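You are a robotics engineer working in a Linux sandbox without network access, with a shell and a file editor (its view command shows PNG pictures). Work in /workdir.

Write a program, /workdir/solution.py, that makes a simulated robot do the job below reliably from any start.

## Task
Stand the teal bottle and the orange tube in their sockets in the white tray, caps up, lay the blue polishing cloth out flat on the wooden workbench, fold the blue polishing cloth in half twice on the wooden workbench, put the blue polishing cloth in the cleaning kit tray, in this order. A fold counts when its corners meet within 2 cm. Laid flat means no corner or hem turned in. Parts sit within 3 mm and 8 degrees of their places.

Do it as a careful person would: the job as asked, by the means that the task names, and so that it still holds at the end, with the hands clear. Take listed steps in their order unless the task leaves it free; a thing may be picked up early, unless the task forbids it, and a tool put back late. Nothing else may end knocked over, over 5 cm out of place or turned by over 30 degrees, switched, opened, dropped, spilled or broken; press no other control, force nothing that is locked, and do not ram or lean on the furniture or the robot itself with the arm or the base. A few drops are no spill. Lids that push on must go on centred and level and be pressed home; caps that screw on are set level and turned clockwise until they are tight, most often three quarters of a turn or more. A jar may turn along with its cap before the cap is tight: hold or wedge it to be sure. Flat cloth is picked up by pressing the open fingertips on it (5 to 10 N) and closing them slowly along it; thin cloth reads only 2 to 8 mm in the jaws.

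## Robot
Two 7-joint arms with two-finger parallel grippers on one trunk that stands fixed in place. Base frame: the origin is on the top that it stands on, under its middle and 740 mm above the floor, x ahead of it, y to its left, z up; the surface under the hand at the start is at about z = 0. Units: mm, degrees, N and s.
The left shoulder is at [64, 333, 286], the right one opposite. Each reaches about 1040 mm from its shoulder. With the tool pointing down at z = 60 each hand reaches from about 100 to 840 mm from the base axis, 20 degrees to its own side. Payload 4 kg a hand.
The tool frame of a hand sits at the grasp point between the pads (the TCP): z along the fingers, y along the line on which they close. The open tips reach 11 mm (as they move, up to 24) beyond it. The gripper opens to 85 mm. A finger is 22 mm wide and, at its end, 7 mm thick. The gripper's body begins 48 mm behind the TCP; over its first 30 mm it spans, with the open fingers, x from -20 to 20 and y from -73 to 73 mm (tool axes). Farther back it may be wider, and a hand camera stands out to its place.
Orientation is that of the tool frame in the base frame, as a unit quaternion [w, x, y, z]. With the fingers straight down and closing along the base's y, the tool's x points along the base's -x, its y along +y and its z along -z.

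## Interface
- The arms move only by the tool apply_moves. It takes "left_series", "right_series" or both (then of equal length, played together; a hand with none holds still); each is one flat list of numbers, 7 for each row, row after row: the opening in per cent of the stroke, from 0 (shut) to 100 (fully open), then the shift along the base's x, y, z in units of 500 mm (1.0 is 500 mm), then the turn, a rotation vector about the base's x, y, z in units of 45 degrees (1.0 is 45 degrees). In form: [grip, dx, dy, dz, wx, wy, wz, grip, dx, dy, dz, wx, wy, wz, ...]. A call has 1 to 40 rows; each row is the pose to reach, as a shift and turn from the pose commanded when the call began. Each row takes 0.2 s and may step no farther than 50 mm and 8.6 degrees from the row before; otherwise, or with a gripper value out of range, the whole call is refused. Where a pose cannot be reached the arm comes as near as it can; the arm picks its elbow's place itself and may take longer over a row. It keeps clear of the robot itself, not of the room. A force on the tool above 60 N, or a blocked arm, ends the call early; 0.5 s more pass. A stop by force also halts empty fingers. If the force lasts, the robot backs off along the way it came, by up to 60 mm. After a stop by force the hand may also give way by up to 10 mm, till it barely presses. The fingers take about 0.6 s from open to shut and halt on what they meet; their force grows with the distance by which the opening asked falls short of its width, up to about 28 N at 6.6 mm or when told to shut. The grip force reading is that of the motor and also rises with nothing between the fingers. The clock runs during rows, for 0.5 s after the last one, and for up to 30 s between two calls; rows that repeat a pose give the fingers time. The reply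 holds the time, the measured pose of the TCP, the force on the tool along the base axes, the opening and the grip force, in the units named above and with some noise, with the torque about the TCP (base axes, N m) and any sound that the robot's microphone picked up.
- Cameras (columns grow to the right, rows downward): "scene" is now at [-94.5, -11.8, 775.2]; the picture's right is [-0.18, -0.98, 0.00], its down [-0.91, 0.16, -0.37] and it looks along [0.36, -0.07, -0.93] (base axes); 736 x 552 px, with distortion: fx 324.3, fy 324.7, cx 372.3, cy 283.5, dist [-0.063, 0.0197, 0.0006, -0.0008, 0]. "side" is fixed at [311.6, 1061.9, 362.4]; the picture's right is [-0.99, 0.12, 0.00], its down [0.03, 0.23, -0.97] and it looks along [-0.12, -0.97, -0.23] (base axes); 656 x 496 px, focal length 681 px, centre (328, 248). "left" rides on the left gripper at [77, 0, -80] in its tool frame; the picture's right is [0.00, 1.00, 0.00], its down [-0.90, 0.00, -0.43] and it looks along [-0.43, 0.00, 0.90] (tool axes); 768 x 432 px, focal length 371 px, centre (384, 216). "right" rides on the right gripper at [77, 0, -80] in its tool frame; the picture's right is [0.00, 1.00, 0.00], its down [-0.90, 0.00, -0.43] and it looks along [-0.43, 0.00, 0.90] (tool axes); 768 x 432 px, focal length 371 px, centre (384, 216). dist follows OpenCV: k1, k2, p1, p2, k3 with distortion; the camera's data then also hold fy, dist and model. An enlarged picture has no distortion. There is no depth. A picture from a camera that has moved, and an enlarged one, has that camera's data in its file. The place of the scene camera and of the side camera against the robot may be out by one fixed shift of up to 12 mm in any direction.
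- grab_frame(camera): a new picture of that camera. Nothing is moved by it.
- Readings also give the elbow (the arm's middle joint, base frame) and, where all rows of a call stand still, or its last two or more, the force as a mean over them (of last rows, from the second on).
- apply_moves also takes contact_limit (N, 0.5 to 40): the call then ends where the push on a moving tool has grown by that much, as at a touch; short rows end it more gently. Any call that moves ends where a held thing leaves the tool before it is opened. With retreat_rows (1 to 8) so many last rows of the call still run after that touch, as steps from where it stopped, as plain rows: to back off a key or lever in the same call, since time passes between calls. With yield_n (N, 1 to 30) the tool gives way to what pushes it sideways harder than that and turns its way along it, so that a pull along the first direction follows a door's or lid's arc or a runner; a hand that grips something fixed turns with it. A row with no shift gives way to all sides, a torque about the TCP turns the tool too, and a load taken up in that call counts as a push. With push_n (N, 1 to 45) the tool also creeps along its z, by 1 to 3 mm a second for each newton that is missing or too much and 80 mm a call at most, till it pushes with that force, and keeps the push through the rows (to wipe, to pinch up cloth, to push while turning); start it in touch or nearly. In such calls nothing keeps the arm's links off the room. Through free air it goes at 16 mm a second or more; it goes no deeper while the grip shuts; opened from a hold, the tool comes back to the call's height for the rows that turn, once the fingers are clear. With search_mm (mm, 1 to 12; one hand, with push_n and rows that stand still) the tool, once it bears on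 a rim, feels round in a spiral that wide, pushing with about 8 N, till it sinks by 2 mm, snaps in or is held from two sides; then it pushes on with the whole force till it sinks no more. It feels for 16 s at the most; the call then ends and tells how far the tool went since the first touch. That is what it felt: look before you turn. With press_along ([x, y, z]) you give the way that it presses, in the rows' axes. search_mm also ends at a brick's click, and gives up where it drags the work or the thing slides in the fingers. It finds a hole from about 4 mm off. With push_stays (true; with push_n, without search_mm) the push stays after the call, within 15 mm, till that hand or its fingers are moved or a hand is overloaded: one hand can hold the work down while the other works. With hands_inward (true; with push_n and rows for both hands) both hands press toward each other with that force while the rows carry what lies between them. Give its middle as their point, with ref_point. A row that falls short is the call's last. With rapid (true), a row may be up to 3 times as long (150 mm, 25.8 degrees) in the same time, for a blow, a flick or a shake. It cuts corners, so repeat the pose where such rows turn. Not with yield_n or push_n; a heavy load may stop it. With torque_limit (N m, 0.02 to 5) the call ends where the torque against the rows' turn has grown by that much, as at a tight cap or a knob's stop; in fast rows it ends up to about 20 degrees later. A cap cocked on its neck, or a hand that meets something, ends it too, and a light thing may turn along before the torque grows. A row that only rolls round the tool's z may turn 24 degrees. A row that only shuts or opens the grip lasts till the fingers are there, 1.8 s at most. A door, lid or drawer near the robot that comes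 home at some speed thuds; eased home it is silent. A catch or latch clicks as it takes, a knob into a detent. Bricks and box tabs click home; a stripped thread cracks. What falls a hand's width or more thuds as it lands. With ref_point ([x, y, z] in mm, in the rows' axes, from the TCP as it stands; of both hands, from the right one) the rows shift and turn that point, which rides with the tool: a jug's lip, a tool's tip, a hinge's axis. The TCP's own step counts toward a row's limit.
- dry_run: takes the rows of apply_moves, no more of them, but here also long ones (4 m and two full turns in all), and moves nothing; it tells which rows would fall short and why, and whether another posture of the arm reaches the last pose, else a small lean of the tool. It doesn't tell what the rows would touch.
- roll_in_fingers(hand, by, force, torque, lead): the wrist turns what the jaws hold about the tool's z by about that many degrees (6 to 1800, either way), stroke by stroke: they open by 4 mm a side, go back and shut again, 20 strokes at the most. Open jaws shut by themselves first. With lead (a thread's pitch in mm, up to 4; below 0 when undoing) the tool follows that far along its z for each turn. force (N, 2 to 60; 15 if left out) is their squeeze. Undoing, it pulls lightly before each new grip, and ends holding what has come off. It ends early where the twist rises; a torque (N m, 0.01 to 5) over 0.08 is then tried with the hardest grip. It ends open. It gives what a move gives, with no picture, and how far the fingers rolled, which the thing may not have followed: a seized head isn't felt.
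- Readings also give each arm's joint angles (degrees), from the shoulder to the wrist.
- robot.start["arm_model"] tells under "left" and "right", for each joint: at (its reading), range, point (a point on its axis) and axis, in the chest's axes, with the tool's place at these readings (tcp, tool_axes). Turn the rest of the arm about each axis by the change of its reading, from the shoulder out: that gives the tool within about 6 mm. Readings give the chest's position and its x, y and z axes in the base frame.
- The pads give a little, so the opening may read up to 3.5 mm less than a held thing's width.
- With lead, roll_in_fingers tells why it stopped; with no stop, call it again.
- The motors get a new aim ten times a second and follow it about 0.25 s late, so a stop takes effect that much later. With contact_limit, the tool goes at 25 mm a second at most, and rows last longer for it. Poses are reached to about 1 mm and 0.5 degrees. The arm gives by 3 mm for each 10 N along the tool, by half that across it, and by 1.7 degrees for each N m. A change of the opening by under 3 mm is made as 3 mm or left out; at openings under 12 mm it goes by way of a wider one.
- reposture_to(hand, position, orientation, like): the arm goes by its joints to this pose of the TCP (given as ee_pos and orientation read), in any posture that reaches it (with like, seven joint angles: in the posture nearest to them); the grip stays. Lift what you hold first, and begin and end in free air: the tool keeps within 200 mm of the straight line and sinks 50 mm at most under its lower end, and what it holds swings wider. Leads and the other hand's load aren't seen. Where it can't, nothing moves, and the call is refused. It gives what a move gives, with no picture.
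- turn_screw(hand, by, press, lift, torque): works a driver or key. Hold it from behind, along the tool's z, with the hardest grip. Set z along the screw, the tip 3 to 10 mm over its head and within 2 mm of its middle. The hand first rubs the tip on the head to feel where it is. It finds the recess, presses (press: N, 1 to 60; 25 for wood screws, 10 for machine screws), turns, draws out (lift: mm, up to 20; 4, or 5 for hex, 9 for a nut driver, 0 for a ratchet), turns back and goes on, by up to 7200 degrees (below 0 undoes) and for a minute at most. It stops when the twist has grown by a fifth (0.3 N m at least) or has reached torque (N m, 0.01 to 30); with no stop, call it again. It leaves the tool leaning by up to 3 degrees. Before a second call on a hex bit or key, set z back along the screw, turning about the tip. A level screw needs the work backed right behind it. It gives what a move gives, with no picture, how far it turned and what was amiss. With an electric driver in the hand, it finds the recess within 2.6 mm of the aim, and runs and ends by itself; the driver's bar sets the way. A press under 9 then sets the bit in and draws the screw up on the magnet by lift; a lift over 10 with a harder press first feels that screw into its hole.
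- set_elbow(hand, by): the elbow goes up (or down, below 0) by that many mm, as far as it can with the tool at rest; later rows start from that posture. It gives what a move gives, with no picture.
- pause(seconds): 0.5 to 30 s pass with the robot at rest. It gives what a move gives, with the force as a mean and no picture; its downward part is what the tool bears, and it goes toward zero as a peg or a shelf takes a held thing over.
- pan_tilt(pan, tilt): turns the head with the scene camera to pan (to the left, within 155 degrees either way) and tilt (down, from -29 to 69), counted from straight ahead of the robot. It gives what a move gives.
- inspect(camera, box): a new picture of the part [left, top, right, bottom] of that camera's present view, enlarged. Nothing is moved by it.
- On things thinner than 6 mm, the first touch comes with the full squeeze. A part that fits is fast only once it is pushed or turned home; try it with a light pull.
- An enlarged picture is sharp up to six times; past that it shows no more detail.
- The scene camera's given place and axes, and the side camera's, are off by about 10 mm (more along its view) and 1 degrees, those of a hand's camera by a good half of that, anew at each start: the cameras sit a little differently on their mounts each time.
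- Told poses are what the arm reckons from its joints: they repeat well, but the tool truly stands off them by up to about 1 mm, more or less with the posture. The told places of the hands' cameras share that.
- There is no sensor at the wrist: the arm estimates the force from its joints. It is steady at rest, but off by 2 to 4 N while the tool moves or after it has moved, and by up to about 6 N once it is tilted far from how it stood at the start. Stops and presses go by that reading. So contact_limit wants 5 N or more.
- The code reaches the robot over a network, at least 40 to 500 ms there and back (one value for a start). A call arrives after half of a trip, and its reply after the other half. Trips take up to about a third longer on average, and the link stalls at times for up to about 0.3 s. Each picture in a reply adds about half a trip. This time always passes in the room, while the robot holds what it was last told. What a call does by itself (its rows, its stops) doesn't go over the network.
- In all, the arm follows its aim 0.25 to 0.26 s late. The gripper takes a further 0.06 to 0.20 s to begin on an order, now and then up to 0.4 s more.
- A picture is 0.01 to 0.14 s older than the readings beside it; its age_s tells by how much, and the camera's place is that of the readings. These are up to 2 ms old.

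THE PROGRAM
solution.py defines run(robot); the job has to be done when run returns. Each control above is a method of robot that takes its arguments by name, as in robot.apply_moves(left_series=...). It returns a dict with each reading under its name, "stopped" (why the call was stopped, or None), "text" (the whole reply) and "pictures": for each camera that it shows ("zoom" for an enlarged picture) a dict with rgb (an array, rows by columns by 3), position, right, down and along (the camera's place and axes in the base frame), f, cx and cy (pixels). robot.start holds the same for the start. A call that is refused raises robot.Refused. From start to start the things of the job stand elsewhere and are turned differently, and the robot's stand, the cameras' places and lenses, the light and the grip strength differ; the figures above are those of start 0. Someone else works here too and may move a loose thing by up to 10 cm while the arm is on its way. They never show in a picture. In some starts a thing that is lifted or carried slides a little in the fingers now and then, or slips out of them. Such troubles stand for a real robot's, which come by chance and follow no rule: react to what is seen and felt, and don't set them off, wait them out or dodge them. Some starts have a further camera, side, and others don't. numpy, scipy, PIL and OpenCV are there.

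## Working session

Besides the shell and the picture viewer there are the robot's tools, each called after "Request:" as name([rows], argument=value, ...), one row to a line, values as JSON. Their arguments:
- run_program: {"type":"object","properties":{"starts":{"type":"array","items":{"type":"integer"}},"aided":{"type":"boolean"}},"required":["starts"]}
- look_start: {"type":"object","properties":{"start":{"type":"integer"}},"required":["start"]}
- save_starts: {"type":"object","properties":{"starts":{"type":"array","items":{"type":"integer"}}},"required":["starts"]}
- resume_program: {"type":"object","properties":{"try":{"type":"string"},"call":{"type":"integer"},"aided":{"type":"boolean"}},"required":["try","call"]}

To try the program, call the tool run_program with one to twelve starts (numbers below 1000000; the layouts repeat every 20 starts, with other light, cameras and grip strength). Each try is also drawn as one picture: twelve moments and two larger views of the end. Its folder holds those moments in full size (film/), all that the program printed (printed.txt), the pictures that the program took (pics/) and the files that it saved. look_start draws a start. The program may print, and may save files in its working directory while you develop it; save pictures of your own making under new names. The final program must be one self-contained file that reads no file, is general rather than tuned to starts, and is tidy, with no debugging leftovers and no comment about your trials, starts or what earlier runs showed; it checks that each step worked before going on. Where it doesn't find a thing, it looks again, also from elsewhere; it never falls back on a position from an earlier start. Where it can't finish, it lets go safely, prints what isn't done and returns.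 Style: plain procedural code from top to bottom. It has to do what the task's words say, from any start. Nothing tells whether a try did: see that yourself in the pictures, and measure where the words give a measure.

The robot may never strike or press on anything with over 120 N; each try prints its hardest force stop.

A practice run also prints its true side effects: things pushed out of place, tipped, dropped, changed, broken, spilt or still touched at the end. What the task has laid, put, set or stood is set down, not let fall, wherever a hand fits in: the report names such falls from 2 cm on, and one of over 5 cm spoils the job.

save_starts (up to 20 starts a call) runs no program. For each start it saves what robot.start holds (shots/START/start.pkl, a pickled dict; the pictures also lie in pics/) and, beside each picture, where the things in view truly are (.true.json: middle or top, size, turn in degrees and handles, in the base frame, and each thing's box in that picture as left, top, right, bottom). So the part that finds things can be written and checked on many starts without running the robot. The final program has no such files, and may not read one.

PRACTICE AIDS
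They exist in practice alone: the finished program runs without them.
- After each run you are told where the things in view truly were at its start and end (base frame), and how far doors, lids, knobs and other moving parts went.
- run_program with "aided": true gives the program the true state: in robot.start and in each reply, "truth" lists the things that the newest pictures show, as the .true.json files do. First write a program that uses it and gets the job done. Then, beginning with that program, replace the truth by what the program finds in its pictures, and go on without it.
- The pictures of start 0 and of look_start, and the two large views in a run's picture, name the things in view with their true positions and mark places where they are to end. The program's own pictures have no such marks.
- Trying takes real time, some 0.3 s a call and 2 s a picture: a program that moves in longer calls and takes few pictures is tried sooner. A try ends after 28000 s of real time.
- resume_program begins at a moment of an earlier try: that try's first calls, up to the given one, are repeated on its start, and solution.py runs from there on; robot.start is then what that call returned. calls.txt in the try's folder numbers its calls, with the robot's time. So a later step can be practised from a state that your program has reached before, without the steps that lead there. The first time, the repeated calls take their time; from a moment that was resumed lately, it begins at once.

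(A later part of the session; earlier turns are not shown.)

Request:
run_program(starts=[0,1,2,4,5,6,7,8,9,10,11,12], aided=true)

```text
start 0: the program ran to its end; ended at 147 s after 53 calls; force stops 0; side effects: none; picture: runs/029_start0/film.png
truly, at the start (base frame, mm): teal mist bottle middle [478.0, -210.0, 16.0], turned -84.0 degrees; orange swab tube middle [330.0, -205.0, 9.0], turned 0.0 degrees; blue polishing cloth middle [364.0, 90.0, 16.0], its own corners [[296.0, 162.0, 13.0], [351.0, 89.0, 1.0], [385.0, -76.0, 1.0], [431.0, 176.0, 1.0]], 36% lying open; wooden workbench top [339.0, -135.0, 0.0], turned 90.0 degrees; cleaning kit tray top [340.0, -353.0, 4.0], turned 90.0 degrees; cleaning kit tray middle [340.0, -385.0, 15.0], turned -90.0 degrees
truly, at the end (base frame, mm): teal mist bottle middle [478.0, -210.0, 16.0], turned -84.0 degrees; orange swab tube middle [330.0, -205.0, 9.0], turned 0.0 degrees; blue polishing cloth middle [451.0, -36.0, 12.0], its own corners [[369.0, -102.0, 3.0], [405.0, -90.0, 10.0], [442.0, -106.0, 24.0], [431.0, -124.0, 6.0]], 26% lying open; wooden workbench top [339.0, -135.0, 0.0], turned 90.0 degrees; cleaning kit tray top [340.0, -353.0, 4.0], turned 90.0 degrees; cleaning kit tray middle [340.0, -385.0, 15.0], turned -90.0 degrees
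V (6, (68, 9, (0, 0), (0, 0)), ('R', 42, 8, 30, 26))
flat 295 189 2 280 -101 7 564 -113 1 572 156 1 sides 279 290 284 269 shear 1.6
pull None 30 28 F -3 5 diag 372 368
unsheared 303 169 1 281 -100 9 545 -106 1 576 153 1 sides 273 270 264 261 shear -2.3
[2.0, 10.5]
fold1 [] along 47 19 lat -9 -27 = 48 34 z 11 1 9 17
R held 2.4 2.7 apart 69 moved -14 -11 7 -13 z 8 1 13 17
hang 34 2 6 z 1 248 280 7
half 60 5 3 at 418 -108 z 1 70 96 4
shift -18 -4
laid2 [] along 0 12 9 -22 lat 42 2 -28 -18 = 77 z 7 9 39 8
fold2 [] along 4 16 0 -18 lat 43 7 -30 -19 = 76 z 3 10 24 6

start 1: the program ran to its end; ended at 129 s after 54 calls; force stops 0; side effects: none; picture: runs/029_start1/film.png
truly, at the start (base frame, mm): teal mist bottle middle [441.0, -202.0, 16.0], turned -94.0 degrees; orange swab tube middle [330.0, -205.0, 9.0], turned 0.0 degrees; blue polishing cloth middle [364.0, 90.0, 16.0], its own corners [[296.0, 162.0, 13.0], [351.0, 89.0, 1.0], [385.0, -77.0, 1.0], [431.0, 175.0, 1.0]], 36% lying open; wooden workbench top [339.0, -135.0, 0.0], turned 90.0 degrees; cleaning kit tray top [340.0, -354.0, 4.0], turned 90.0 degrees; cleaning kit tray middle [340.0, -385.0, 15.0], turned -90.0 degrees
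truly, at the end (base frame, mm): teal mist bottle middle [441.0, -205.0, 16.0], turned -94.0 degrees; orange swab tube middle [330.0, -205.0, 9.0], turned 0.0 degrees; blue polishing cloth middle [429.0, -23.0, 10.0], its own corners [[355.0, -42.0, 1.0], [372.0, -56.0, 31.0], [424.0, -69.0, 33.0], [417.0, -106.0, 1.0]], 33% lying open; wooden workbench top [339.0, -135.0, 0.0], turned 90.0 degrees; cleaning kit tray top [340.0, -354.0, 4.0], turned 90.0 degrees; cleaning kit tray middle [340.0, -385.0, 15.0], turned -90.0 degrees
V (14, (68, 9, (0, 0), (0, 0)), ('R', 42, 8, 30, 26))
flat 295 188 1 284 -102 7 572 -113 1 572 160 1 sides 278 290 288 273 shear 1.8
pull None 29 29 F -3 4 diag 371 370
unsheared 303 170 1 290 -98 10 555 -104 1 576 168 1 sides 273 268 265 273 shear -1.9
[1.9, 7.6]
fold1 [] along 7 58 lat -19 -18 = 20 61 z 1 11 12 1
R held 2.4 2.7 apart 66 moved -15 -11 9 -14 z 2 15 12 1
hang 30 -73 4 z 1 241 279 5
half 60 -59 -1 at 386 -72 z 2 77 96 1
shift 0 -2
laid2 [] along 23 8 9 -41 lat 34 24 -30 -28 = 89 z 1 32 39 1
fold2 [] along 26 12 -1 -38 lat 37 20 -32 -25 = 89 z 1 31 33 1

start 2: the program ran to its end; ended at 128 s after 53 calls; force stops 0; side effects: none; picture: runs/029_start2/film.png
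truly, at the start (base frame, mm): teal mist bottle middle [444.0, -187.0, 16.0], turned -95.0 degrees; orange swab tube middle [330.0, -205.0, 9.0], turned 0.0 degrees; blue polishing cloth middle [364.0, 90.0, 16.0], its own corners [[296.0, 162.0, 13.0], [351.0, 89.0, 1.0], [385.0, -76.0, 1.0], [431.0, 176.0, 1.0]], 36% lying open; wooden workbench top [339.0, -135.0, 0.0], turned 90.0 degrees; cleaning kit tray top [340.0, -353.0, 4.0], turned 90.0 degrees; cleaning kit tray middle [340.0, -385.0, 15.0], turned -90.0 degrees
truly, at the end (base frame, mm): teal mist bottle middle [443.0, -190.0, 16.0], turned -95.0 degrees; orange swab tube middle [330.0, -205.0, 9.0], turned 0.0 degrees; blue polishing cloth middle [414.0, -37.0, 9.0], its own corners [[310.0, -103.0, 1.0], [354.0, -122.0, 10.0], [433.0, -22.0, 4.0], [417.0, -116.0, 1.0]], 31% lying open; wooden workbench top [339.0, -135.0, 0.0], turned 90.0 degrees; cleaning kit tray top [340.0, -353.0, 4.0], turned 90.0 degrees; cleaning kit tray middle [340.0, -385.0, 15.0], turned -90.0 degrees
V (24, (68, 9, (0, 0), (0, 0)), ('R', 42, 8, 30, 26))
flat 294 189 4 276 -100 7 561 -113 1 570 155 2 sides 278 290 285 268 shear 1.2
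pull None 29 29 F -2 3 diag 372 373
unsheared 303 169 5 282 -92 11 547 -112 1 573 158 1 sides 270 262 266 271 shear -1.3
[2.4, 1.9]
fold1 [] along 3 34 lat -13 -17 = 14 39 z 12 11 10 6
R held 1.9 3.1 apart 76 moved -18 3 8 -18 z 12 31 1 6
hang 93 -29 -1 z 2 278 212 1
half 105 -11 0 at 362 -108 z 1 90 21 1
shift 1 -1
laid2 [] along -25 6 56 -38 lat 73 11 -50 -34 = 147 z 1 45 4 1
fold2 [] along -12 -31 69 -25 lat 68 24 -54 -38 = 147 z 1 10 4 1

start 4: the program ran to its end; ended at 123 s after 41 calls; force stops 0; side effects: none; picture: runs/029_start4/film.png
truly, at the start (base frame, mm): teal mist bottle middle [468.0, -188.0, 16.0], turned -97.0 degrees; orange swab tube middle [330.0, -205.0, 9.0], turned 0.0 degrees; blue polishing cloth middle [364.0, 90.0, 16.0], its own corners [[296.0, 162.0, 13.0], [351.0, 89.0, 1.0], [385.0, -76.0, 1.0], [431.0, 176.0, 1.0]], 36% lying open; wooden workbench top [339.0, -135.0, 0.0], turned 90.0 degrees; cleaning kit tray top [340.0, -353.0, 4.0], turned 90.0 degrees; cleaning kit tray middle [340.0, -385.0, 15.0], turned -90.0 degrees
truly, at the end (base frame, mm): teal mist bottle middle [468.0, -188.0, 16.0], turned -97.0 degrees; orange swab tube middle [330.0, -205.0, 9.0], turned 0.0 degrees; blue polishing cloth middle [394.0, 52.0, 5.0], its own corners [[318.0, 3.0, 1.0], [324.0, -8.0, 9.0], [313.0, -11.0, 10.0], [331.0, -8.0, 1.0]], 25% lying open; wooden workbench top [339.0, -135.0, 0.0], turned 90.0 degrees; cleaning kit tray top [340.0, -353.0, 4.0], turned 90.0 degrees; cleaning kit tray middle [340.0, -385.0, 15.0], turned -90.0 degrees
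V (0, (76, 9, (0, -8), (0, 4.5)), (66, 18))
flat 290 178 3 284 -111 6 569 -113 1 570 154 1 sides 281 289 285 267 shear 1.4
[3.2, 9.7]
fold1 [] along 4 -14 lat -3 3 = 6 15 z 10 9 14 7
drag -40 31 35 -29
hang2 [10.8, 3.2] along 4 5 -5 -3 lat 8 -11 10 -8 = 59 z 17 18 8 10
fold2 [] along 9 -2 -5 -2 lat 4 -3 8 -10 = 20 z 1 9 10 1

start 5: the program ran to its end; ended at 106 s after 41 calls; force stops 0; side effects: none; picture: runs/029_start5/film.png
truly, at the start (base frame, mm): teal mist bottle middle [422.0, -195.0, 16.0], turned -93.0 degrees; orange swab tube middle [330.0, -205.0, 9.0], turned 0.0 degrees; blue polishing cloth middle [364.0, 90.0, 16.0], its own corners [[296.0, 162.0, 13.0], [351.0, 89.0, 1.0], [385.0, -76.0, 1.0], [431.0, 176.0, 1.0]], 36% lying open; wooden workbench top [339.0, -135.0, 0.0], turned 90.0 degrees; cleaning kit tray top [340.0, -353.0, 4.0], turned 90.0 degrees; cleaning kit tray middle [340.0, -385.0, 15.0], turned -90.0 degrees
truly, at the end (base frame, mm): teal mist bottle middle [422.0, -195.0, 16.0], turned -93.0 degrees; orange swab tube middle [330.0, -205.0, 9.0], turned 0.0 degrees; blue polishing cloth middle [399.0, 65.0, 5.0], its own corners [[315.0, 28.0, 1.0], [350.0, -7.0, 9.0], [317.0, 3.0, 12.0], [333.0, -4.0, 1.0]], 27% lying open; wooden workbench top [339.0, -135.0, 0.0], turned 90.0 degrees; cleaning kit tray top [340.0, -353.0, 4.0], turned 90.0 degrees; cleaning kit tray middle [340.0, -385.0, 15.0], turned -90.0 degrees
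V (0, (76, 9, (0, -8), (0, 4.5)), (66, 18))
flat 289 182 3 281 -107 7 567 -112 1 567 158 1 sides 279 289 286 270 shear 1.4
[3.6, 3.6]
fold1 [] along 6 -12 lat 1 -8 = 7 16 z 11 7 13 8
drag -40 22 35 -26
hang2 [2.5, 2.8] along 9 -3 1 -7 lat 12 -23 15 -4 = 66 z 26 14 18 10
fold2 [] along 22 -11 -3 -9 lat 15 -22 12 -5 = 50 z 1 9 12 1

start 6: the program ran to its end; ended at 96 s after 41 calls; force stops 0; side effects: none; picture: runs/029_start6/film.png
truly, at the start (base frame, mm): teal mist bottle middle [459.0, -197.0, 16.0], turned -87.0 degrees; orange swab tube middle [330.0, -205.0, 9.0], turned 0.0 degrees; blue polishing cloth middle [364.0, 90.0, 16.0], its own corners [[296.0, 162.0, 13.0], [351.0, 89.0, 1.0], [385.0, -76.0, 1.0], [431.0, 176.0, 1.0]], 36% lying open; wooden workbench top [339.0, -135.0, 0.0], turned 90.0 degrees; cleaning kit tray top [340.0, -353.0, 4.0], turned 90.0 degrees; cleaning kit tray middle [340.0, -385.0, 15.0], turned -90.0 degrees
truly, at the end (base frame, mm): teal mist bottle middle [459.0, -197.0, 16.0], turned -87.0 degrees; orange swab tube middle [330.0, -205.0, 9.0], turned 0.0 degrees; blue polishing cloth middle [395.0, 28.0, 8.0], its own corners [[327.0, -7.0, 1.0], [311.0, -23.0, 7.0], [306.0, -34.0, 11.0], [339.0, -13.0, 1.0]], 26% lying open; wooden workbench top [339.0, -135.0, 0.0], turned 90.0 degrees; cleaning kit tray top [340.0, -353.0, 4.0], turned 90.0 degrees; cleaning kit tray middle [340.0, -385.0, 15.0], turned -90.0 degrees
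V (0, (76, 9, (0, -8), (0, 4.5)), (66, 18))
flat 292 187 1 280 -102 7 567 -112 1 573 156 1 sides 283 289 287 268 shear 1.8
[2.6, 9.2]
fold1 [] along 7 -12 lat -4 1 = 9 13 z 10 9 14 6
drag -22 30 29 -22
hang2 [2.6, 9.6] along -4 15 -7 -4 lat -2 -4 19 -14 = 90 z 4 23 1 4
fold2 [] along 12 -4 -15 7 lat -6 10 14 -18 = 40 z 1 7 11 1

start 7: the program ran to its end; ended at 58 s after 21 calls; force stops 0; side effects: kit cloth is still touched; picture: runs/029_start7/film.png
truly, at the start (base frame, mm): teal mist bottle middle [467.0, -184.0, 16.0], turned -71.0 degrees; orange swab tube middle [330.0, -205.0, 9.0], turned 0.0 degrees; blue polishing cloth middle [364.0, 90.0, 16.0], its own corners [[296.0, 162.0, 13.0], [351.0, 89.0, 1.0], [385.0, -76.0, 1.0], [431.0, 176.0, 1.0]], 36% lying open; wooden workbench top [339.0, -135.0, 0.0], turned 90.0 degrees; cleaning kit tray top [340.0, -353.0, 4.0], turned 90.0 degrees; cleaning kit tray middle [340.0, -385.0, 15.0], turned -90.0 degrees
truly, at the end (base frame, mm): teal mist bottle middle [467.0, -184.0, 16.0], turned -71.0 degrees; orange swab tube middle [330.0, -205.0, 9.0], turned 0.0 degrees; blue polishing cloth middle [424.0, -1.0, 43.0], its own corners [[351.0, 128.0, 4.0], [411.0, -125.0, 29.0], [410.0, -120.0, 17.0], [522.0, 116.0, 1.0]], 40% lying open; wooden workbench top [339.0, -135.0, 0.0], turned 90.0 degrees; cleaning kit tray top [340.0, -353.0, 4.0], turned 90.0 degrees; cleaning kit tray middle [340.0, -385.0, 15.0], turned -90.0 degrees
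V (0, (76, 9, (-4, -4), (4.5, 4.5)), (66, 18))
flat 294 188 4 279 -99 6 563 -112 1 570 156 1 sides 278 287 284 268 shear 1.6
TROUBLE slip

start 8: the program ran to its end; ended at 93 s after 41 calls; force stops 0; side effects: none; picture: runs/029_start8/film.png
truly, at the start (base frame, mm): teal mist bottle middle [463.0, -199.0, 16.0], turned -87.0 degrees; orange swab tube middle [330.0, -205.0, 9.0], turned 0.0 degrees; blue polishing cloth middle [364.0, 90.0, 16.0], its own corners [[296.0, 162.0, 13.0], [351.0, 89.0, 1.0], [385.0, -76.0, 1.0], [431.0, 176.0, 1.0]], 36% lying open; wooden workbench top [339.0, -135.0, 0.0], turned 90.0 degrees; cleaning kit tray top [340.0, -353.0, 4.0], turned 90.0 degrees; cleaning kit tray middle [340.0, -385.0, 15.0], turned -90.0 degrees
truly, at the end (base frame, mm): teal mist bottle middle [463.0, -199.0, 16.0], turned -87.0 degrees; orange swab tube middle [330.0, -205.0, 9.0], turned 0.0 degrees; blue polishing cloth middle [403.0, 56.0, 8.0], its own corners [[347.0, 15.0, 1.0], [331.0, -1.0, 11.0], [342.0, -22.0, 13.0], [331.0, -2.0, 1.0]], 24% lying open; wooden workbench top [339.0, -135.0, 0.0], turned 90.0 degrees; cleaning kit tray top [340.0, -353.0, 4.0], turned 90.0 degrees; cleaning kit tray middle [340.0, -385.0, 15.0], turned -90.0 degrees
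V (0, (76, 9, (-4, -4), (4.5, 4.5)), (66, 18))
flat 294 191 2 278 -98 6 566 -115 1 571 156 1 sides 279 289 289 271 shear 2.1
[3.5, 2.8]
fold1 [] along -7 11 lat -20 -14 = 23 19 z 4 10 16 11
drag -27 25 25 -24
hang2 [2.4, 10.8] along -7 10 -7 5 lat -6 5 -6 7 = 60 z 1 18 1 13
fold2 [] along 18 1 -19 0 lat -8 7 -6 7 = 39 z 1 11 13 1

start 9: the program ran to its end; ended at 106 s after 41 calls; force stops 0; side effects: none; picture: runs/029_start9/film.png
truly, at the start (base frame, mm): teal mist bottle middle [476.0, -201.0, 16.0], turned -79.0 degrees; orange swab tube middle [330.0, -205.0, 9.0], turned 0.0 degrees; blue polishing cloth middle [364.0, 90.0, 16.0], its own corners [[296.0, 162.0, 13.0], [351.0, 89.0, 1.0], [385.0, -76.0, 1.0], [431.0, 176.0, 1.0]], 36% lying open; wooden workbench top [339.0, -135.0, 0.0], turned 90.0 degrees; cleaning kit tray top [340.0, -353.0, 4.0], turned 90.0 degrees; cleaning kit tray middle [340.0, -385.0, 15.0], turned -90.0 degrees
truly, at the end (base frame, mm): teal mist bottle middle [476.0, -201.0, 16.0], turned -79.0 degrees; orange swab tube middle [330.0, -205.0, 9.0], turned 0.0 degrees; blue polishing cloth middle [409.0, 47.0, 6.0], its own corners [[335.0, -16.0, 1.0], [348.0, -18.0, 11.0], [366.0, -43.0, 11.0], [340.0, -16.0, 1.0]], 26% lying open; wooden workbench top [339.0, -135.0, 0.0], turned 90.0 degrees; cleaning kit tray top [340.0, -353.0, 4.0], turned 90.0 degrees; cleaning kit tray middle [340.0, -385.0, 15.0], turned -90.0 degrees
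V (0, (76, 9, (-4, -4), (4.5, 4.5)), (66, 18))
flat 293 177 2 284 -109 6 571 -115 4 575 152 1 sides 283 286 287 267 shear 1.3
[3.5, 3.2]
fold1 [] along -5 2 lat -13 -11 = 15 12 z 6 8 13 12
drag -25 29 30 -24
hang2 [3.2, 2.6] along -4 2 2 0 lat 17 -4 -22 10 = 55 z 2 7 8 5
fold2 [] along 6 5 -18 7 lat 13 0 -20 8 = 42 z 1 11 11 1

start 10: the program ran to its end; ended at 115 s after 43 calls; force stops 0; side effects: none; picture: runs/029_start10/film.png
truly, at the start (base frame, mm): teal mist bottle middle [461.0, -196.0, 16.0], turned -100.0 degrees; orange swab tube middle [330.0, -205.0, 9.0], turned 0.0 degrees; blue polishing cloth middle [364.0, 90.0, 16.0], its own corners [[296.0, 162.0, 13.0], [351.0, 89.0, 1.0], [385.0, -76.0, 1.0], [431.0, 176.0, 1.0]], 36% lying open; wooden workbench top [339.0, -135.0, 0.0], turned 90.0 degrees; cleaning kit tray top [340.0, -353.0, 4.0], turned 90.0 degrees; cleaning kit tray middle [340.0, -385.0, 15.0], turned -90.0 degrees
truly, at the end (base frame, mm): teal mist bottle middle [461.0, -196.0, 16.0], turned -100.0 degrees; orange swab tube middle [330.0, -205.0, 9.0], turned 0.0 degrees; blue polishing cloth middle [407.0, 27.0, 12.0], its own corners [[349.0, -28.0, 1.0], [360.0, -23.0, 14.0], [340.0, -29.0, 14.0], [344.0, -42.0, 4.0]], 22% lying open; wooden workbench top [339.0, -135.0, 0.0], turned 90.0 degrees; cleaning kit tray top [340.0, -353.0, 4.0], turned 90.0 degrees; cleaning kit tray middle [340.0, -385.0, 15.0], turned -90.0 degrees
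V (0, (76, 9, (0, -8), (0, 4.5)), ('R', 68, -16, 42, 44))
flat 294 185 5 281 -103 6 566 -113 1 571 155 1 sides 279 288 285 268 shear 1.5
[2.8, 3.6]
fold1 [] along 9 -15 lat 0 2 = 10 16 z 12 9 13 7
R held 2.4 2.0 apart 71 moved -14 19 16 -16 z 12 4 15 7
hang -21 4 10 z 35 262 267 45
half -3 -15 0 at 348 -34 z 1 75 83 1
shift 0 1
laid2 [] along -2 14 3 -15 lat 0 -10 7 3 = 46 z 1 28 44 2
fold2 [] along 2 8 2 -12 lat -1 -12 8 4 = 27 z 1 14 14 4

start 11: the program ran to its end; ended at 109 s after 42 calls; force stops 0; side effects: none; picture: runs/029_start11/film.png
truly, at the start (base frame, mm): teal mist bottle middle [469.0, -191.0, 16.0], turned -111.0 degrees; orange swab tube middle [330.0, -205.0, 9.0], turned 0.0 degrees; blue polishing cloth middle [364.0, 90.0, 16.0], its own corners [[296.0, 162.0, 13.0], [351.0, 89.0, 1.0], [385.0, -76.0, 1.0], [431.0, 176.0, 1.0]], 36% lying open; wooden workbench top [339.0, -135.0, 0.0], turned 90.0 degrees; cleaning kit tray top [340.0, -353.0, 4.0], turned 90.0 degrees; cleaning kit tray middle [340.0, -385.0, 15.0], turned -90.0 degrees
truly, at the end (base frame, mm): teal mist bottle middle [469.0, -191.0, 16.0], turned -111.0 degrees; orange swab tube middle [330.0, -205.0, 9.0], turned 0.0 degrees; blue polishing cloth middle [455.0, 33.0, 11.0], its own corners [[388.0, -4.0, 1.0], [419.0, -29.0, 1.0], [396.0, 2.0, 8.0], [390.0, -35.0, 1.0]], 22% lying open; wooden workbench top [339.0, -135.0, 0.0], turned 90.0 degrees; cleaning kit tray top [340.0, -353.0, 4.0], turned 90.0 degrees; cleaning kit tray middle [340.0, -385.0, 15.0], turned -90.0 degrees
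V (0, (76, 9, (0, -8), (0, 4.5)), ('R', 68, -16, 42, 44))
flat 291 183 4 281 -107 7 566 -111 1 570 157 1 sides 280 290 285 268 shear 1.1
[3.2, 3.2]
fold1 [] along 10 -12 lat 3 1 = 12 13 z 12 8 13 7
R held 2.8 3.2 apart 78 moved -18 16 8 -19 z 12 2 8 9
hang -14 1 3 z 37 255 251 40
half 8 -38 0 at 390 -25 z 1 70 62 1
shift 0 6
laid2 [] along 5 11 10 -26 lat 8 -14 2 4 = 48 z 1 25 15 1
fold2 [] along 12 -12 18 -18 lat 10 -21 2 8 = 40 z 1 1 8 1

start 12: the program ran to its end; ended at 125 s after 43 calls; force stops 0; side effects: none; picture: runs/029_start12/film.png
truly, at the start (base frame, mm): teal mist bottle middle [436.0, -203.0, 16.0], turned -101.0 degrees; orange swab tube middle [330.0, -205.0, 9.0], turned 0.0 degrees; blue polishing cloth middle [364.0, 90.0, 16.0], its own corners [[296.0, 162.0, 13.0], [351.0, 89.0, 1.0], [385.0, -76.0, 1.0], [431.0, 176.0, 1.0]], 36% lying open; wooden workbench top [339.0, -135.0, 0.0], turned 90.0 degrees; cleaning kit tray top [340.0, -353.0, 4.0], turned 90.0 degrees
truly, at the end (base frame, mm): teal mist bottle middle [436.0, -203.0, 16.0], turned -101.0 degrees; orange swab tube middle [330.0, -205.0, 9.0], turned 0.0 degrees; blue polishing cloth middle [395.0, -24.0, 7.0], its own corners [[324.0, -78.0, 1.0], [351.0, -98.0, 31.0], [329.0, -78.0, 13.0], [356.0, -99.0, 1.0]], 26% lying open; wooden workbench top [339.0, -135.0, 0.0], turned 90.0 degrees; cleaning kit tray top [340.0, -353.0, 4.0], turned 90.0 degrees; cleaning kit tray middle [340.0, -385.0, 15.0], turned -90.0 degrees
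V (0, (76, 9, (0, -8), (0, 4.5)), ('R', 42, 8, 30, 26))
flat 294 181 1 287 -106 7 562 -104 12 574 156 1 sides 281 287 275 261 shear 1.0
[2.4, 9.9]
fold1 [] along 21 -7 lat 3 23 = 21 29 z 2 20 4 5
R held 2.4 3.3 apart 68 moved -20 5 -16 -20 z 2 33 8 5
hang 42 -22 -17 z 23 297 274 6
half 33 -21 0 at 340 -88 z 1 117 92 1
shift 0 0
laid2 [] along 2 7 9 -19 lat 17 -11 12 -17 = 65 z 1 59 34 1
fold2 [] along 10 -10 10 -11 lat 16 -11 11 -16 = 45 z 1 31 13 1
```

```bash
cd /workdir
for d in runs/026_* runs/027_*; do echo $d; cat $d/printed.txt | cut -c1-170; done; cat t/b11.py
```

```text
runs/026_start0
V ((40, 8, 15, 30), ('R', 44, 8, 20, 30), ('M', 50, 80, 11))
flat 295 189 2 280 -101 7 564 -113 1 573 157 1 sides 280 290 284 270 shear 1.5
laid1 [1.7, 2.4] along 28 39 lat 6 -3 = 29 40 z 4 10 1 1
fold1 [] along 13 22 lat 5 1 = 23 28 z 19 19 1 1
R held 3.7 2.7 moved -19 16 15 -19 z 19 22 19 1
laid2 [2.7, 2.7] along 17 -14 -16 14 lat -7 12 4 -10 = 49 z 12 34 31 1
fold2 [] along -2 12 -5 -5 lat -3 4 2 -3 = 23 z 2 15 18 1
TROUBLE slip
runs/026_start1
V ((46, 8, 15, 30), ('R', 50, 8, 20, 30), ('M', 50, 80, 11))
flat 295 188 1 284 -102 7 572 -113 1 572 160 1 sides 278 290 288 273 shear 1.8
laid1 [1.9, 2.4] along 42 37 lat 2 -1 = 42 38 z 3 8 1 1
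fold1 [] along 40 47 lat 1 2 = 40 47 z 6 4 1 1
R held 2.7 3.2 moved -29 28 7 -26 z 7 1 1 1
TROUBLE slip
runs/026_start2
V ((44, -4, 8, 30), ('R', 56, 8, 20, 30), ('O', 42, 70, 8))
flat 292 186 2 281 -104 7 569 -112 1 569 156 1 sides 279 290 288 268 shear 1.7
laid1 [1.9, 1.7] along 42 47 lat -4 -9 = 42 49 z 2 9 1 1
fold1 [] along 43 44 lat -5 -6 = 44 49 z 3 22 1 1
R held 3.1 3.1 moved -31 12 11 -32 z 4 33 22 1
TROUBLE slip
runs/026_start4
V (None, ('R', 48, 8, 20, 30), ('K', 50, 80, 11))
flat 290 176 2 284 -112 6 569 -112 1 571 152 1 sides 282 288 285 264 shear 1.2
[4.7, 2.9]
fold1 [] along 4 6 lat -13 -6 = 14 9 z 8 9 12 4
R held 4.0 4.0 moved -22 16 20 -22 z 8 40 15 4
laid2 [3.6, 4.0] along 18 -6 -16 5 lat 11 -16 1 4 = 58 z 4 49 26 1
fold2 [] along 4 20 -15 -9 lat 8 -2 -7 1 = 42 z 2 1 24 1
trayK [] along 28 50 -9 -69 lat 65 -12 -95 41 = 168 z 2 29 36 7
runs/027_start0
V ((34, 50, 16, 19, 10), (66, 18))
flat 284 189 2 270 -101 7 554 -112 1 561 157 1 sides 279 290 284 269 shear 1.6
held1 [2.0, 2.7] 7 10 1 1
laid1 [] along 14 27 lat 17 -18 = 27 36 z 16 17 1 1
fold1 [] along 7 18 lat 7 -17 = 18 29 z 16 17 1 1
[7.5, 11.9]
drag -17 28 20 -21
hang2 [2.4, 11.6] along 0 15 -9 -7 lat -13 -3 20 -4 = 55 z 10 25 1 3
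fold2 [] along 10 17 -27 0 lat -9 3 11 -5 = 47 z 6 18 1 7
runs/027_start1
V ((28, 44, 16, 16, 10), (44, 64, 16, 26))
flat 285 187 2 275 -102 7 563 -113 1 562 160 1 sides 278 289 288 273 shear 1.9
TROUBLE no grip [0.0, 1.6]
runs/027_start2
V ((40, 56, 16, 22, 10), (74, 18))
flat 284 191 2 268 -98 7 552 -110 1 561 157 1 sides 279 289 284 267 shear 1.5
held1 [1.7, 1.9] 12 9 1 1
laid1 [] along 21 26 lat 18 -25 = 34 39 z 21 17 1 1
fold1 [] along 2 27 lat 0 -22 = 4 38 z 4 16 1 1
runs/027_start4
V ((34, 50, 5, 19, 16), (36, 56, 16, 20))
flat 283 189 2 268 -100 7 554 -115 1 560 156 1 sides 279 289 286 271 shear 1.9
held1 [1.4, 2.2] 13 8 1 1
laid1 [] along 13 34 lat 22 -20 = 36 45 z 26 23 1 1
fold1 [] along 59 52 lat 3 -15 = 59 58 z 3 21 1 1
def nip(spots, push=8):
    """spots: hand -> (corner, inward unit, D, w, R). The inner finger stays put."""
    def row(h, o):
        c, d, D, w, r = spots[h]
        return at(c + (D - o / 2) * d, 0)
    W = {h: spots[h][3] for h in spots}; R = {h: spots[h][4] for h in spots}
    travel({h: [tip_leg(h, row(h, W[h]) + 60 * UP, R[h], W[h]), tip_leg(h, row(h, W[h]) + (7 + 11 * abs(R[h][2, 0])) * UP, R[h], W[h])] for h in spots})
    base = {h: pose(h) for h in spots}
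    F = [1, 1, 1, 1, .8, .6, .4, .24, 0, 0, 0]; G = [1, 1, 1, .8, .6, .4, .24, .04, .04, .04, .04]
    play({h: [(base[h][0] + row(h, g * W[h]) - row(h, W[h]), base[h][1], f * W[h]) for f, g in zip(F, G)] for h in spots}, push_n=push)
    if any(gap(h) < 1.3 for h in spots): raise Trouble('no grip %s' % [gap(h) for h in spots])


def carry(A, way, target, short, tilt, zend, name, apex=100):
    P = {h: tip_of(h)[:2] for h in HANDS}
    def L(h, E, s, z, a): return tip_leg(h, at(P[h] + s * (E[h] - P[h]), z), tipped(A(h, min(1, s * 1.2)), way, a))
    look('scene'); T = target(P); E = {h: T[h] - short * way for h in P}
    print('held' + name, [gap(h) for h in HANDS], I(state['true'][:, 2]))
    if travel({h: [L(h, E, *k) for k in ((.04, 32, 0), (.2, apex * .78, 0), (.45, apex, tilt * .4))] for h in P}, speed=130): raise Trouble('slip')
    look('right'); T2 = target(P); E = {h: T2[h] - short * way for h in P}
    if travel({h: [L(h, E, *k) for k in ((.7, apex * .82, tilt * .8), (.9, 40, tilt), (1, zend, tilt))] for h in P}, speed=120): raise Trouble('slip')
    look('right'); report('laid' + name, way)
    play({h: [(*pose(h), 34)] for h in P})
    travel({h: [leg(h, pose(h)[0] - 35 * pose(h)[1][:, 2] + at(10 * way, 0)), leg(h, at(pose(h)[0] + at(15 * way, 0), 110), A(h, 1))] for h in P})


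def fold1d(D, w, tilt, short, zend):
    C = state['true'][:, :2]
    al = heading(C[0] - C[1]) - 90; u = toward(al + 90); way = toward(al)
    def A(h, s): return attitude(al + SIDE[h] * (45 + 90 * s))
    nip({h: (C[i], unit(way - SIDE[h] * u), D, w, A(h, 0)) for h, i in (('left', 0), ('right', 1))})
    def target(P):
        C = state['true'][:, :2]; m = (C[2] + C[3]) / 2; v = unit(C[3] - C[2]); half = np.linalg.norm(P['left'] - P['right']) / 2
        return {h: m + SIDE[h] * half * v for h in HANDS}
    carry(A, way, target, short, tilt, zend, '1')
    Q = overview((450, 20), 'fold1'); report('fold1', way)
    return Q


def fold2m(Q, w, inset):
    C0 = state['true']; C = C0[:, :2]
    way = unit(C[0] + C[3] - C[1] - C[2]); al = heading(way) - 90; n = toward(al)
    R = {'right': attitude(al, 6), 'left': attitude(al + 180, 6)}
    P = {'left': C.mean(0) - inset * n}; K = (Q[1] + Q[2]) / 2
    P['right'] = K + 18 * n + .5 * ((P['left'] - K) @ way) * way
    print(' P', P, K)
    travel({'left': [leg('left', [480, 250, 150], attitude(150))], 'right': [leg('right', [370, -100, 170], attitude(-20))]})
    grab(P, R, w, 9); print([gap(h) for h in HANDS]); dragged(C0, way)
    lay({h: P[h] + way * 75 - 40 * n for h in P}, R, way, ((0, 128, 25), (120, 92, 25), (165, 58, 22), (197, 23, 20), (212, 9, 20)), '2')
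    let_go(R, way, 36)
    travel({'left': [leg('left', [450, 300, 150], attitude(110))]})
    Q = overview((420, 20), 'fold2'); report('fold2', way); state['way2'] = way
    return Q


def fold2d(Q, D, w, tilt, short):
    C = state['true'][:, :2]
    way = unit(C[0] + C[3] - C[1] - C[2]); al = heading(way) - 90; n = toward(al)
    def A(h, s): return tipped(attitude(al + (225 - 90 * s if h == 'left' else -45 + 90 * s)), SIDE[h] * n, 10)
    travel({'left': [leg('left', [520, 200, 150], attitude(140)), leg('left', [560, -50, 150], attitude(200))], 'right': [leg('right', [350, -140, 170], attitude(-45))] * 2})
    m = (C[1] + C[2]) / 2; d = unit(way - n)
    m += d * (max(C[1] @ d, C[2] @ d) - m @ d) * .5
    nip({'left': (m, d, D, w, A('left', 0)), 'right': (Q[2], unit(way + n), 34, 54, A('right', 0))}, 9)
    def target(P):
        C = state['true'][:, :2]; t = (C[0] + C[3]) / 2 - D * .707 * n
        k = t - n * ((P['left'] - P['right']) @ n)
        return {'left': t, 'right': k + way * ((Q[1] - k) @ way + (D - 34) * .7)}
    carry(A, way, target, short, tilt, 18, '2', 95)
    travel({'left': [leg('left', [480, 330, 150], attitude(110))], 'right': [leg('right', [370, 0, 170], attitude(-20))]})
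    Q = overview((440, 80), 'fold2'); report('fold2', way); state['way2'] = way
    return Q


WALL = 680
ORDER = [0, 1, 2, 4, 5, 6, 7, 8]


def run(robot):
    begin(robot)
    i = ORDER.index(which())
    v = (((34, 50, 16, 19, 10), (28, 44, 16, 16, 10), (40, 56, 16, 22, 10), (34, 50, 5, 19, 16))[i % 4],
         ((66, 18), (44, 64, 16, 26), (74, 18), (36, 56, 16, 20), (52, 72, 16, 30), (60, 16), (40, 60, 16, 24), (70, 20))[i])
    print('V', v)
    lower_elbows()
    try:
        spread(7, 54, 24, 25, xe=535)
        Q = fold1d(*v[0])
        if max(np.linalg.norm(state['true'][a, :2] - state['true'][b, :2]) for a, b in ((0, 3), (1, 2))) < 25:
            Q = (fold2m if len(v[1]) == 2 else fold2d)(Q, *v[1])
    except Trouble as e:
        print('TROUBLE', e)
```

```bash
cd /workdir && cat t/b10.py; cat t/ov.py; cat t/lib.py; cat src/d_cloth.py
```

```text
def carry(P, R, way, target, short, tilt, zend, name):
    """flip: P pinch spots; target() gives the two end points of the corners"""
    def L(h, E, s, z, a): return tip_leg(h, at(P[h] + s * (E[h] - P[h]), z), tipped(R[h], way, a))
    look('scene'); T = target(); E = {h: T[h] - short * way for h in P}
    if travel({h: [L(h, E, *k) for k in ((.04, 30, 0), (.2, 70, 0), (.45, 90, tilt * .4))] for h in P}, speed=130): raise Trouble('slip')
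    C0 = state['true']; look('right'); T2 = target(); E = {h: T2[h] - short * way for h in P}
    print(' apex', I([T2[h] - T[h] for h in P]))
    if travel({h: [L(h, E, *k) for k in ((.7, 74, tilt * .8), (.9, 38, tilt), (1, zend, tilt))] for h in P}, speed=120): raise Trouble('slip')
    look('right'); report('laid' + name, way, list(P))
    play({h: [(*pose(h), 30)] for h in P})
    travel({h: [leg(h, pose(h)[0] - 35 * pose(h)[1][:, 2] + at(10 * way, 0)), leg(h, at(pose(h)[0] + at(15 * way, 0), 110), R[h])] for h in P})


def fold1c(D, off, tilt, short):
    C = state['true'][:, :2]
    al = heading(C[0] - C[1]) - 90; u = toward(al + 90); way = toward(al); w = D + off
    R = {'left': attitude(al + 90), 'right': attitude(al - 90)}
    P = {h: C[i] - SIDE[h] * 13 * u + (D - w / 2) * way for h, i in (('left', 0), ('right', 1))}
    grab(P, R, w, 8)
    def target():
        C = state['true'][:, :2]; m = (C[2] + C[3]) / 2; v = unit(C[3] - C[2]); half = np.linalg.norm(P['left'] - P['right']) / 2 - 1
        return {h: m + SIDE[h] * half * v for h in HANDS}
    carry(P, R, way, target, short, tilt, 8, '1')
    Q = overview((450, 20), 'fold1'); report('fold1', way)
    return Q


def fold2c(Q, end, D, off, tilt, short, side=15, push=9):
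    C = state['true'][:, :2]
    mov, sta = ((1, 2), (0, 3)) if end == 'R' else ((0, 3), (1, 2))
    way = unit(C[list(sta)].sum(0) - C[list(mov)].sum(0)); n = toward(heading(way * np.sign(way[1])) - 90); al = heading(n)
    far = (C.mean(0) - Q.mean(0)) @ n > 0
    ch, kh = ('left', 'right') if far else ('right', 'left'); out = n if far else -n
    k0, k1 = (Q[2], Q[1]) if far else (Q[3], Q[0])
    if end == 'L': k0, k1 = k1, k0
    R = {'right': attitude(al, 6), 'left': attitude(al + 180, 6)}; w = D + off
    lip = min(C[i] @ way for i in mov); inner = min(C[i] @ out for i in mov)
    P = {ch: (lip + D - w / 2) * way + (inner - side) * out, kh: k0 + (D - w / 2) * way + 18 * out}
    lat = np.mean([C[i] @ out for i in mov]) - P[ch] @ out; apart = (P[ch] - P[kh]) @ out
    travel({'left': [leg('left', [450, 250, 150], attitude(150))], 'right': [leg('right', [330, -60, 170], attitude(-20))]})
    C0 = state['true']; grab(P, R, w, push); look('right'); print(end, 'held', gap(ch), gap(kh), 'moved', I((state['true'] - C0)[:, :2] @ way), 'z', I(state['true'][:, 2]))
    drift = (state['true'] - C0)[list(sta), :2].mean(0)
    def target():
        m = state['true'][list(sta), :2].mean(0) - lat * out
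        k = m - apart * out
        return {ch: m, kh: k + way * ((k1 + drift - k) @ way)}
    carry(P, R, way, target, short, tilt, 15, '2')
    travel({'left': [leg('left', [450, 300, 150], attitude(110))]})
    Q = overview((Q.mean(0)[0], 20), 'fold2'); report('fold2', way); state['way2'] = way
    return Q


def to_tray2(Q, kind, inset, w, shut, centre):
    C0 = state['true']; S = C0[:, :2].mean(0); way2 = state['way2']
    if max(np.linalg.norm(p - q) for p in C0 for q in C0) > 50: return
    i = int(np.argmax(np.linalg.norm(Q - S, axis=1))); O = Q[i]
    M, K = sorted((Q[i - 1], Q[(i + 1) % 4]), key=lambda p: p @ way2)
    a, b = {'O': (O, O), 'M': (O, M), 'K': (O, K)}[kind]
    lead = unit((a + b) / 2 - Q.mean(0)); way = unit([1, -1]) if kind == 'O' else np.array([1., 0])
    spin = wrap(heading(way) - heading(lead))
    yaw = min((heading(lead) + 90 + k * 180 for k in (-2, -1, 0, 1)), key=lambda y: max(abs(y + 50), abs(y + spin + 50)))
    grab({'right': (a + b) / 2 - inset * lead}, {'right': attitude(yaw)}, w, 9, {'right': shut})
    R = attitude(yaw + spin); e = (205 if kind == 'O' else 145) / 2 + 10 - inset; hz = 175 if kind == 'O' else 135
    def L(x, z, a): return tip_leg('right', at(centre + x * way, z), tipped(R, way, a))
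    if travel({'right': [tip_leg('right', at(tip_of('right'), hz + 35), pose('right')[1]), tip_leg("right", at((tip_of("right")[:2] + centre - 150 * way) / 2, hz + 35), attitude(yaw + spin / 2)), L(-150, hz + 40, 22), L(-140, hz, 25)]}, speed=140): raise Trouble('slip')
    look('right')
    travel({'right': [L(-70, hz * .8, 22), L(e - 45, 58, 15), L(e, 16, 12)]}, speed=110)
    let_go({'right': R}, way * .3, w * .6)
    view_from(at(centre, 0), -60, -20, 330)
    C = state['true'][:, :2]; c, s = toward(-spin); C = (C - C.mean(0)) @ np.array([[c, s], [-s, c]]) + S
    state['true'] = np.c_[C, state['true'][:, 2]]; report('tray' + kind, way2)


WALL = 675
ORDER = [0, 1, 2, 4, 5, 6, 7, 8, 9, 10, 11, 12]


def run(robot):
    begin(robot)
    i = ORDER.index(which())
    v = (((40, 8, 15, 30), (46, 8, 15, 30), (44, -4, 8, 30), None)[i % 4],
         (('R', 44, 8, 20, 30), ('R', 50, 8, 20, 30), ('R', 56, 8, 20, 30), ('R', 48, 8, 20, 30), ('L', 50, 8, 20, 30), ('L', 44, 20, 20, 30), ('R', 48, -5, 20, 30), ('L', 56, 8, 20, 30),
          ('R', 62, 8, 20, 36), ('L', 50, -5, 20, 30), ('R', 50, 25, 20, 30), ('R', 56, 16, 20, 30))[i],
         (('M', 50, 80, 11), ('O', 42, 70, 8), ('K', 50, 80, 11))[2 if i % 4 == 3 else i // 2 % 2])
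    print('V', v)
    lower_elbows()
    try:
        state['xf'] = 450
        spread(7, 54, 24, 25, yc=65 if v[1][0] == 'L' and v[0] else 20)
        Q = fold1c(*v[0]) if v[0] else fold1(68, 9, (0, 0), 0)
        Q = fold2c(Q, *v[1])
        to_tray2(Q, *v[2], np.array([340., -353]))
    except Trouble as e:
        print('TROUBLE', e)
# ov.py run [half]: overhead crops of all overview pictures (camera high), one row a start
import sys
exec(open('/workdir/t/lib.py').read())
run=sys.argv[1]; half=int(sys.argv[2]) if len(sys.argv)>2 else 190; px=int(sys.argv[3]) if len(sys.argv)>3 else 300
rows=[]
for d in sorted(glob.glob(f'/workdir/runs/{run}_*'),key=lambda d:int(d.split('start')[-1])):
    k=int(d.split('start')[-1]); F=sorted(glob.glob(d+'/pics/*_right.png')); ims=[]
    fresh(0); state['gain']={}; load(F[0])
    for f in F:
        if '000_' in f: continue
        v=load(f)
        if v['position'][2]<300 or v['axes'][2,2]>-0.92: continue
        rgb,c=overhead(v,(400,-100),500,1,2); P=patches(coloured(rgb,'blue'),2000)
        if not P: continue
        m=rectangle(c[P[0]])[0]
        im=overhead(v,m,half,1,2*half/px)[0][::-1,::-1].copy(); cv2.putText(im,f'{k} {f[-13:-10]}',(4,16),0,.55,(1,1,0),2); ims.append(im)
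    if ims: rows.append(ims)
n=max(map(len,rows)); flat=[i for r in rows for i in r+[r[0]*0]*(n-len(r))]
show(flat,n*max(1,1900//(n*px)))
import pickle, glob, json, time, numpy as np, cv2
exec(''.join(open(f).read() for f in sorted(glob.glob('/workdir/src/[a-z]_*.py'))))
np.set_printoptions(precision=2, suppress=True, linewidth=160)
def fresh(k=0):
    s=pickle.load(open(f'/workdir/shots/{k}/start.pkl','rb'))
    state.update(now=s, chest=np.array(s['chest position'],float), model=s['arm_model'], opening={h:85 for h in HANDS}, mount={c: np.zeros(6) for c in ('left','right','scene','side')}, gain={})
    return {c:as_view(s['pictures'][c],c) for c in ('left','right','scene')}
def load(path, cam=None):
    j=json.load(open(path.replace('.png','.json'))); j['rgb']=cv2.imread(path)[...,::-1].copy()
    return as_view(j, cam or path.split('_')[-1][:-4])
def show(ims, cols=3, out='/workdir/v/a.png'):
    ims=[(np.clip(i,0,1)*255).astype(np.uint8)[...,::-1] if i.dtype!=np.uint8 else i[...,::-1] for i in ims]
    h=max(i.shape[0] for i in ims); w=max(i.shape[1] for i in ims)
    ims=[np.pad(i,((0,h-i.shape[0]),(0,w-i.shape[1]),(0,0))) for i in ims]
    while len(ims)%cols: ims.append(ims[0]*0)
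    cv2.imwrite(out,np.vstack([np.hstack(ims[i:i+cols]) for i in range(0,len(ims),cols)]))
# ------------------------------------------------------------------- cloth

def see_cloth(view):
    """The outline of the cloth on the bench."""
    rgb, cells = overhead(view, view["position"] + 420 * view["axes"][:, 2], 450, 2, 1.0)
    found = patches(morph(coloured(rgb, "blue"), cv2.MORPH_OPEN, 3), 4000)
    if not found:
        return None
    contour = max(cv2.findContours(found[0].astype(np.uint8), cv2.RETR_EXTERNAL, cv2.CHAIN_APPROX_NONE)[0], key=len)
    return cells[contour[:, 0, 1], contour[:, 0, 0]]


def quadrilateral(outline, ahead=0.0):
    """Where the outline's four sides meet: far left, near left, near right and far right, seen toward ahead."""
    middle, axis, _, _ = rectangle(outline)
    first = ahead + wrap(heading(axis) - ahead, 90)
    lines = []
    for angle in first + np.arange(4) * 90:
        out, along = (outline - middle) @ toward(angle), (outline - middle) @ toward(angle + 90)
        side = outline[(out > 0) & (np.abs(along) < 0.75 * along.max())]
        dx, dy, x, y = cv2.fitLine(side.astype(np.float32), cv2.DIST_HUBER, 0, 0.01, 0.01).ravel()
        lines.append((np.array([-dy, dx], float), float(dx * y - dy * x)))
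    pairs = [(lines[i], lines[(i + 1) % 4]) for i in range(4)]
    return np.array([np.linalg.lstsq([a[0], b[0]], [a[1], b[1]], rcond=None)[0] for a, b in pairs])


def tipped(r, way, angle):
    """The attitude with the wrist tipped toward that way."""
    return turn(np.cross(UP, at(way, 0)) * angle) @ r


def tip_leg(hand, tip, r, opening=None):
    """A leg given by the place of the fingertips."""
    opening = state["opening"][hand] if opening is None else opening
    return leg(hand, np.asarray(tip, float) - r[:, 2] * tip_reach(opening), r, opening)


def tip_of(hand):
    p, r = pose(hand)
    return p + r[:, 2] * tip_reach(gap(hand))


def pinch(spots, width, push=6.0, step=10.0):
    """Presses the open fingertips on the cloth and closes them along it."""
    travel({hand: [tip_leg(hand, at(xy, 80), r, width), tip_leg(hand, at(xy, 6 + 11 * abs(r[2, 0])), r, width)]
            for hand, (xy, r) in spots.items()})
    openings = [width] * 4 + list(np.linspace(width, 12, int((width - 12) / step) + 1))[1:] + [0] * 2
    play({hand: [(*pose(hand), opening) for opening in openings] for hand in spots}, push_n=push)
```

```bash
cd /workdir && python3 t/ov.py 029 170 270 && ls runs/029_start4 runs/029_start4/pics
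```

```text
runs/029_start4:
calls.txt
film
film.png
log.txt
pics
printed.txt
solution.py

runs/029_start4/pics:
000_left.json
000_left.png
000_right.json
000_right.png
000_scene.json
000_scene.png
000_side.json
000_side.png
009_scene.json
009_scene.png
022_right.json
022_right.png
037_right.json
037_right.png
045_scene.json
045_scene.png
047_scene.json
047_scene.png
048_right.json
048_right.png
056_right.json
056_right.png
```

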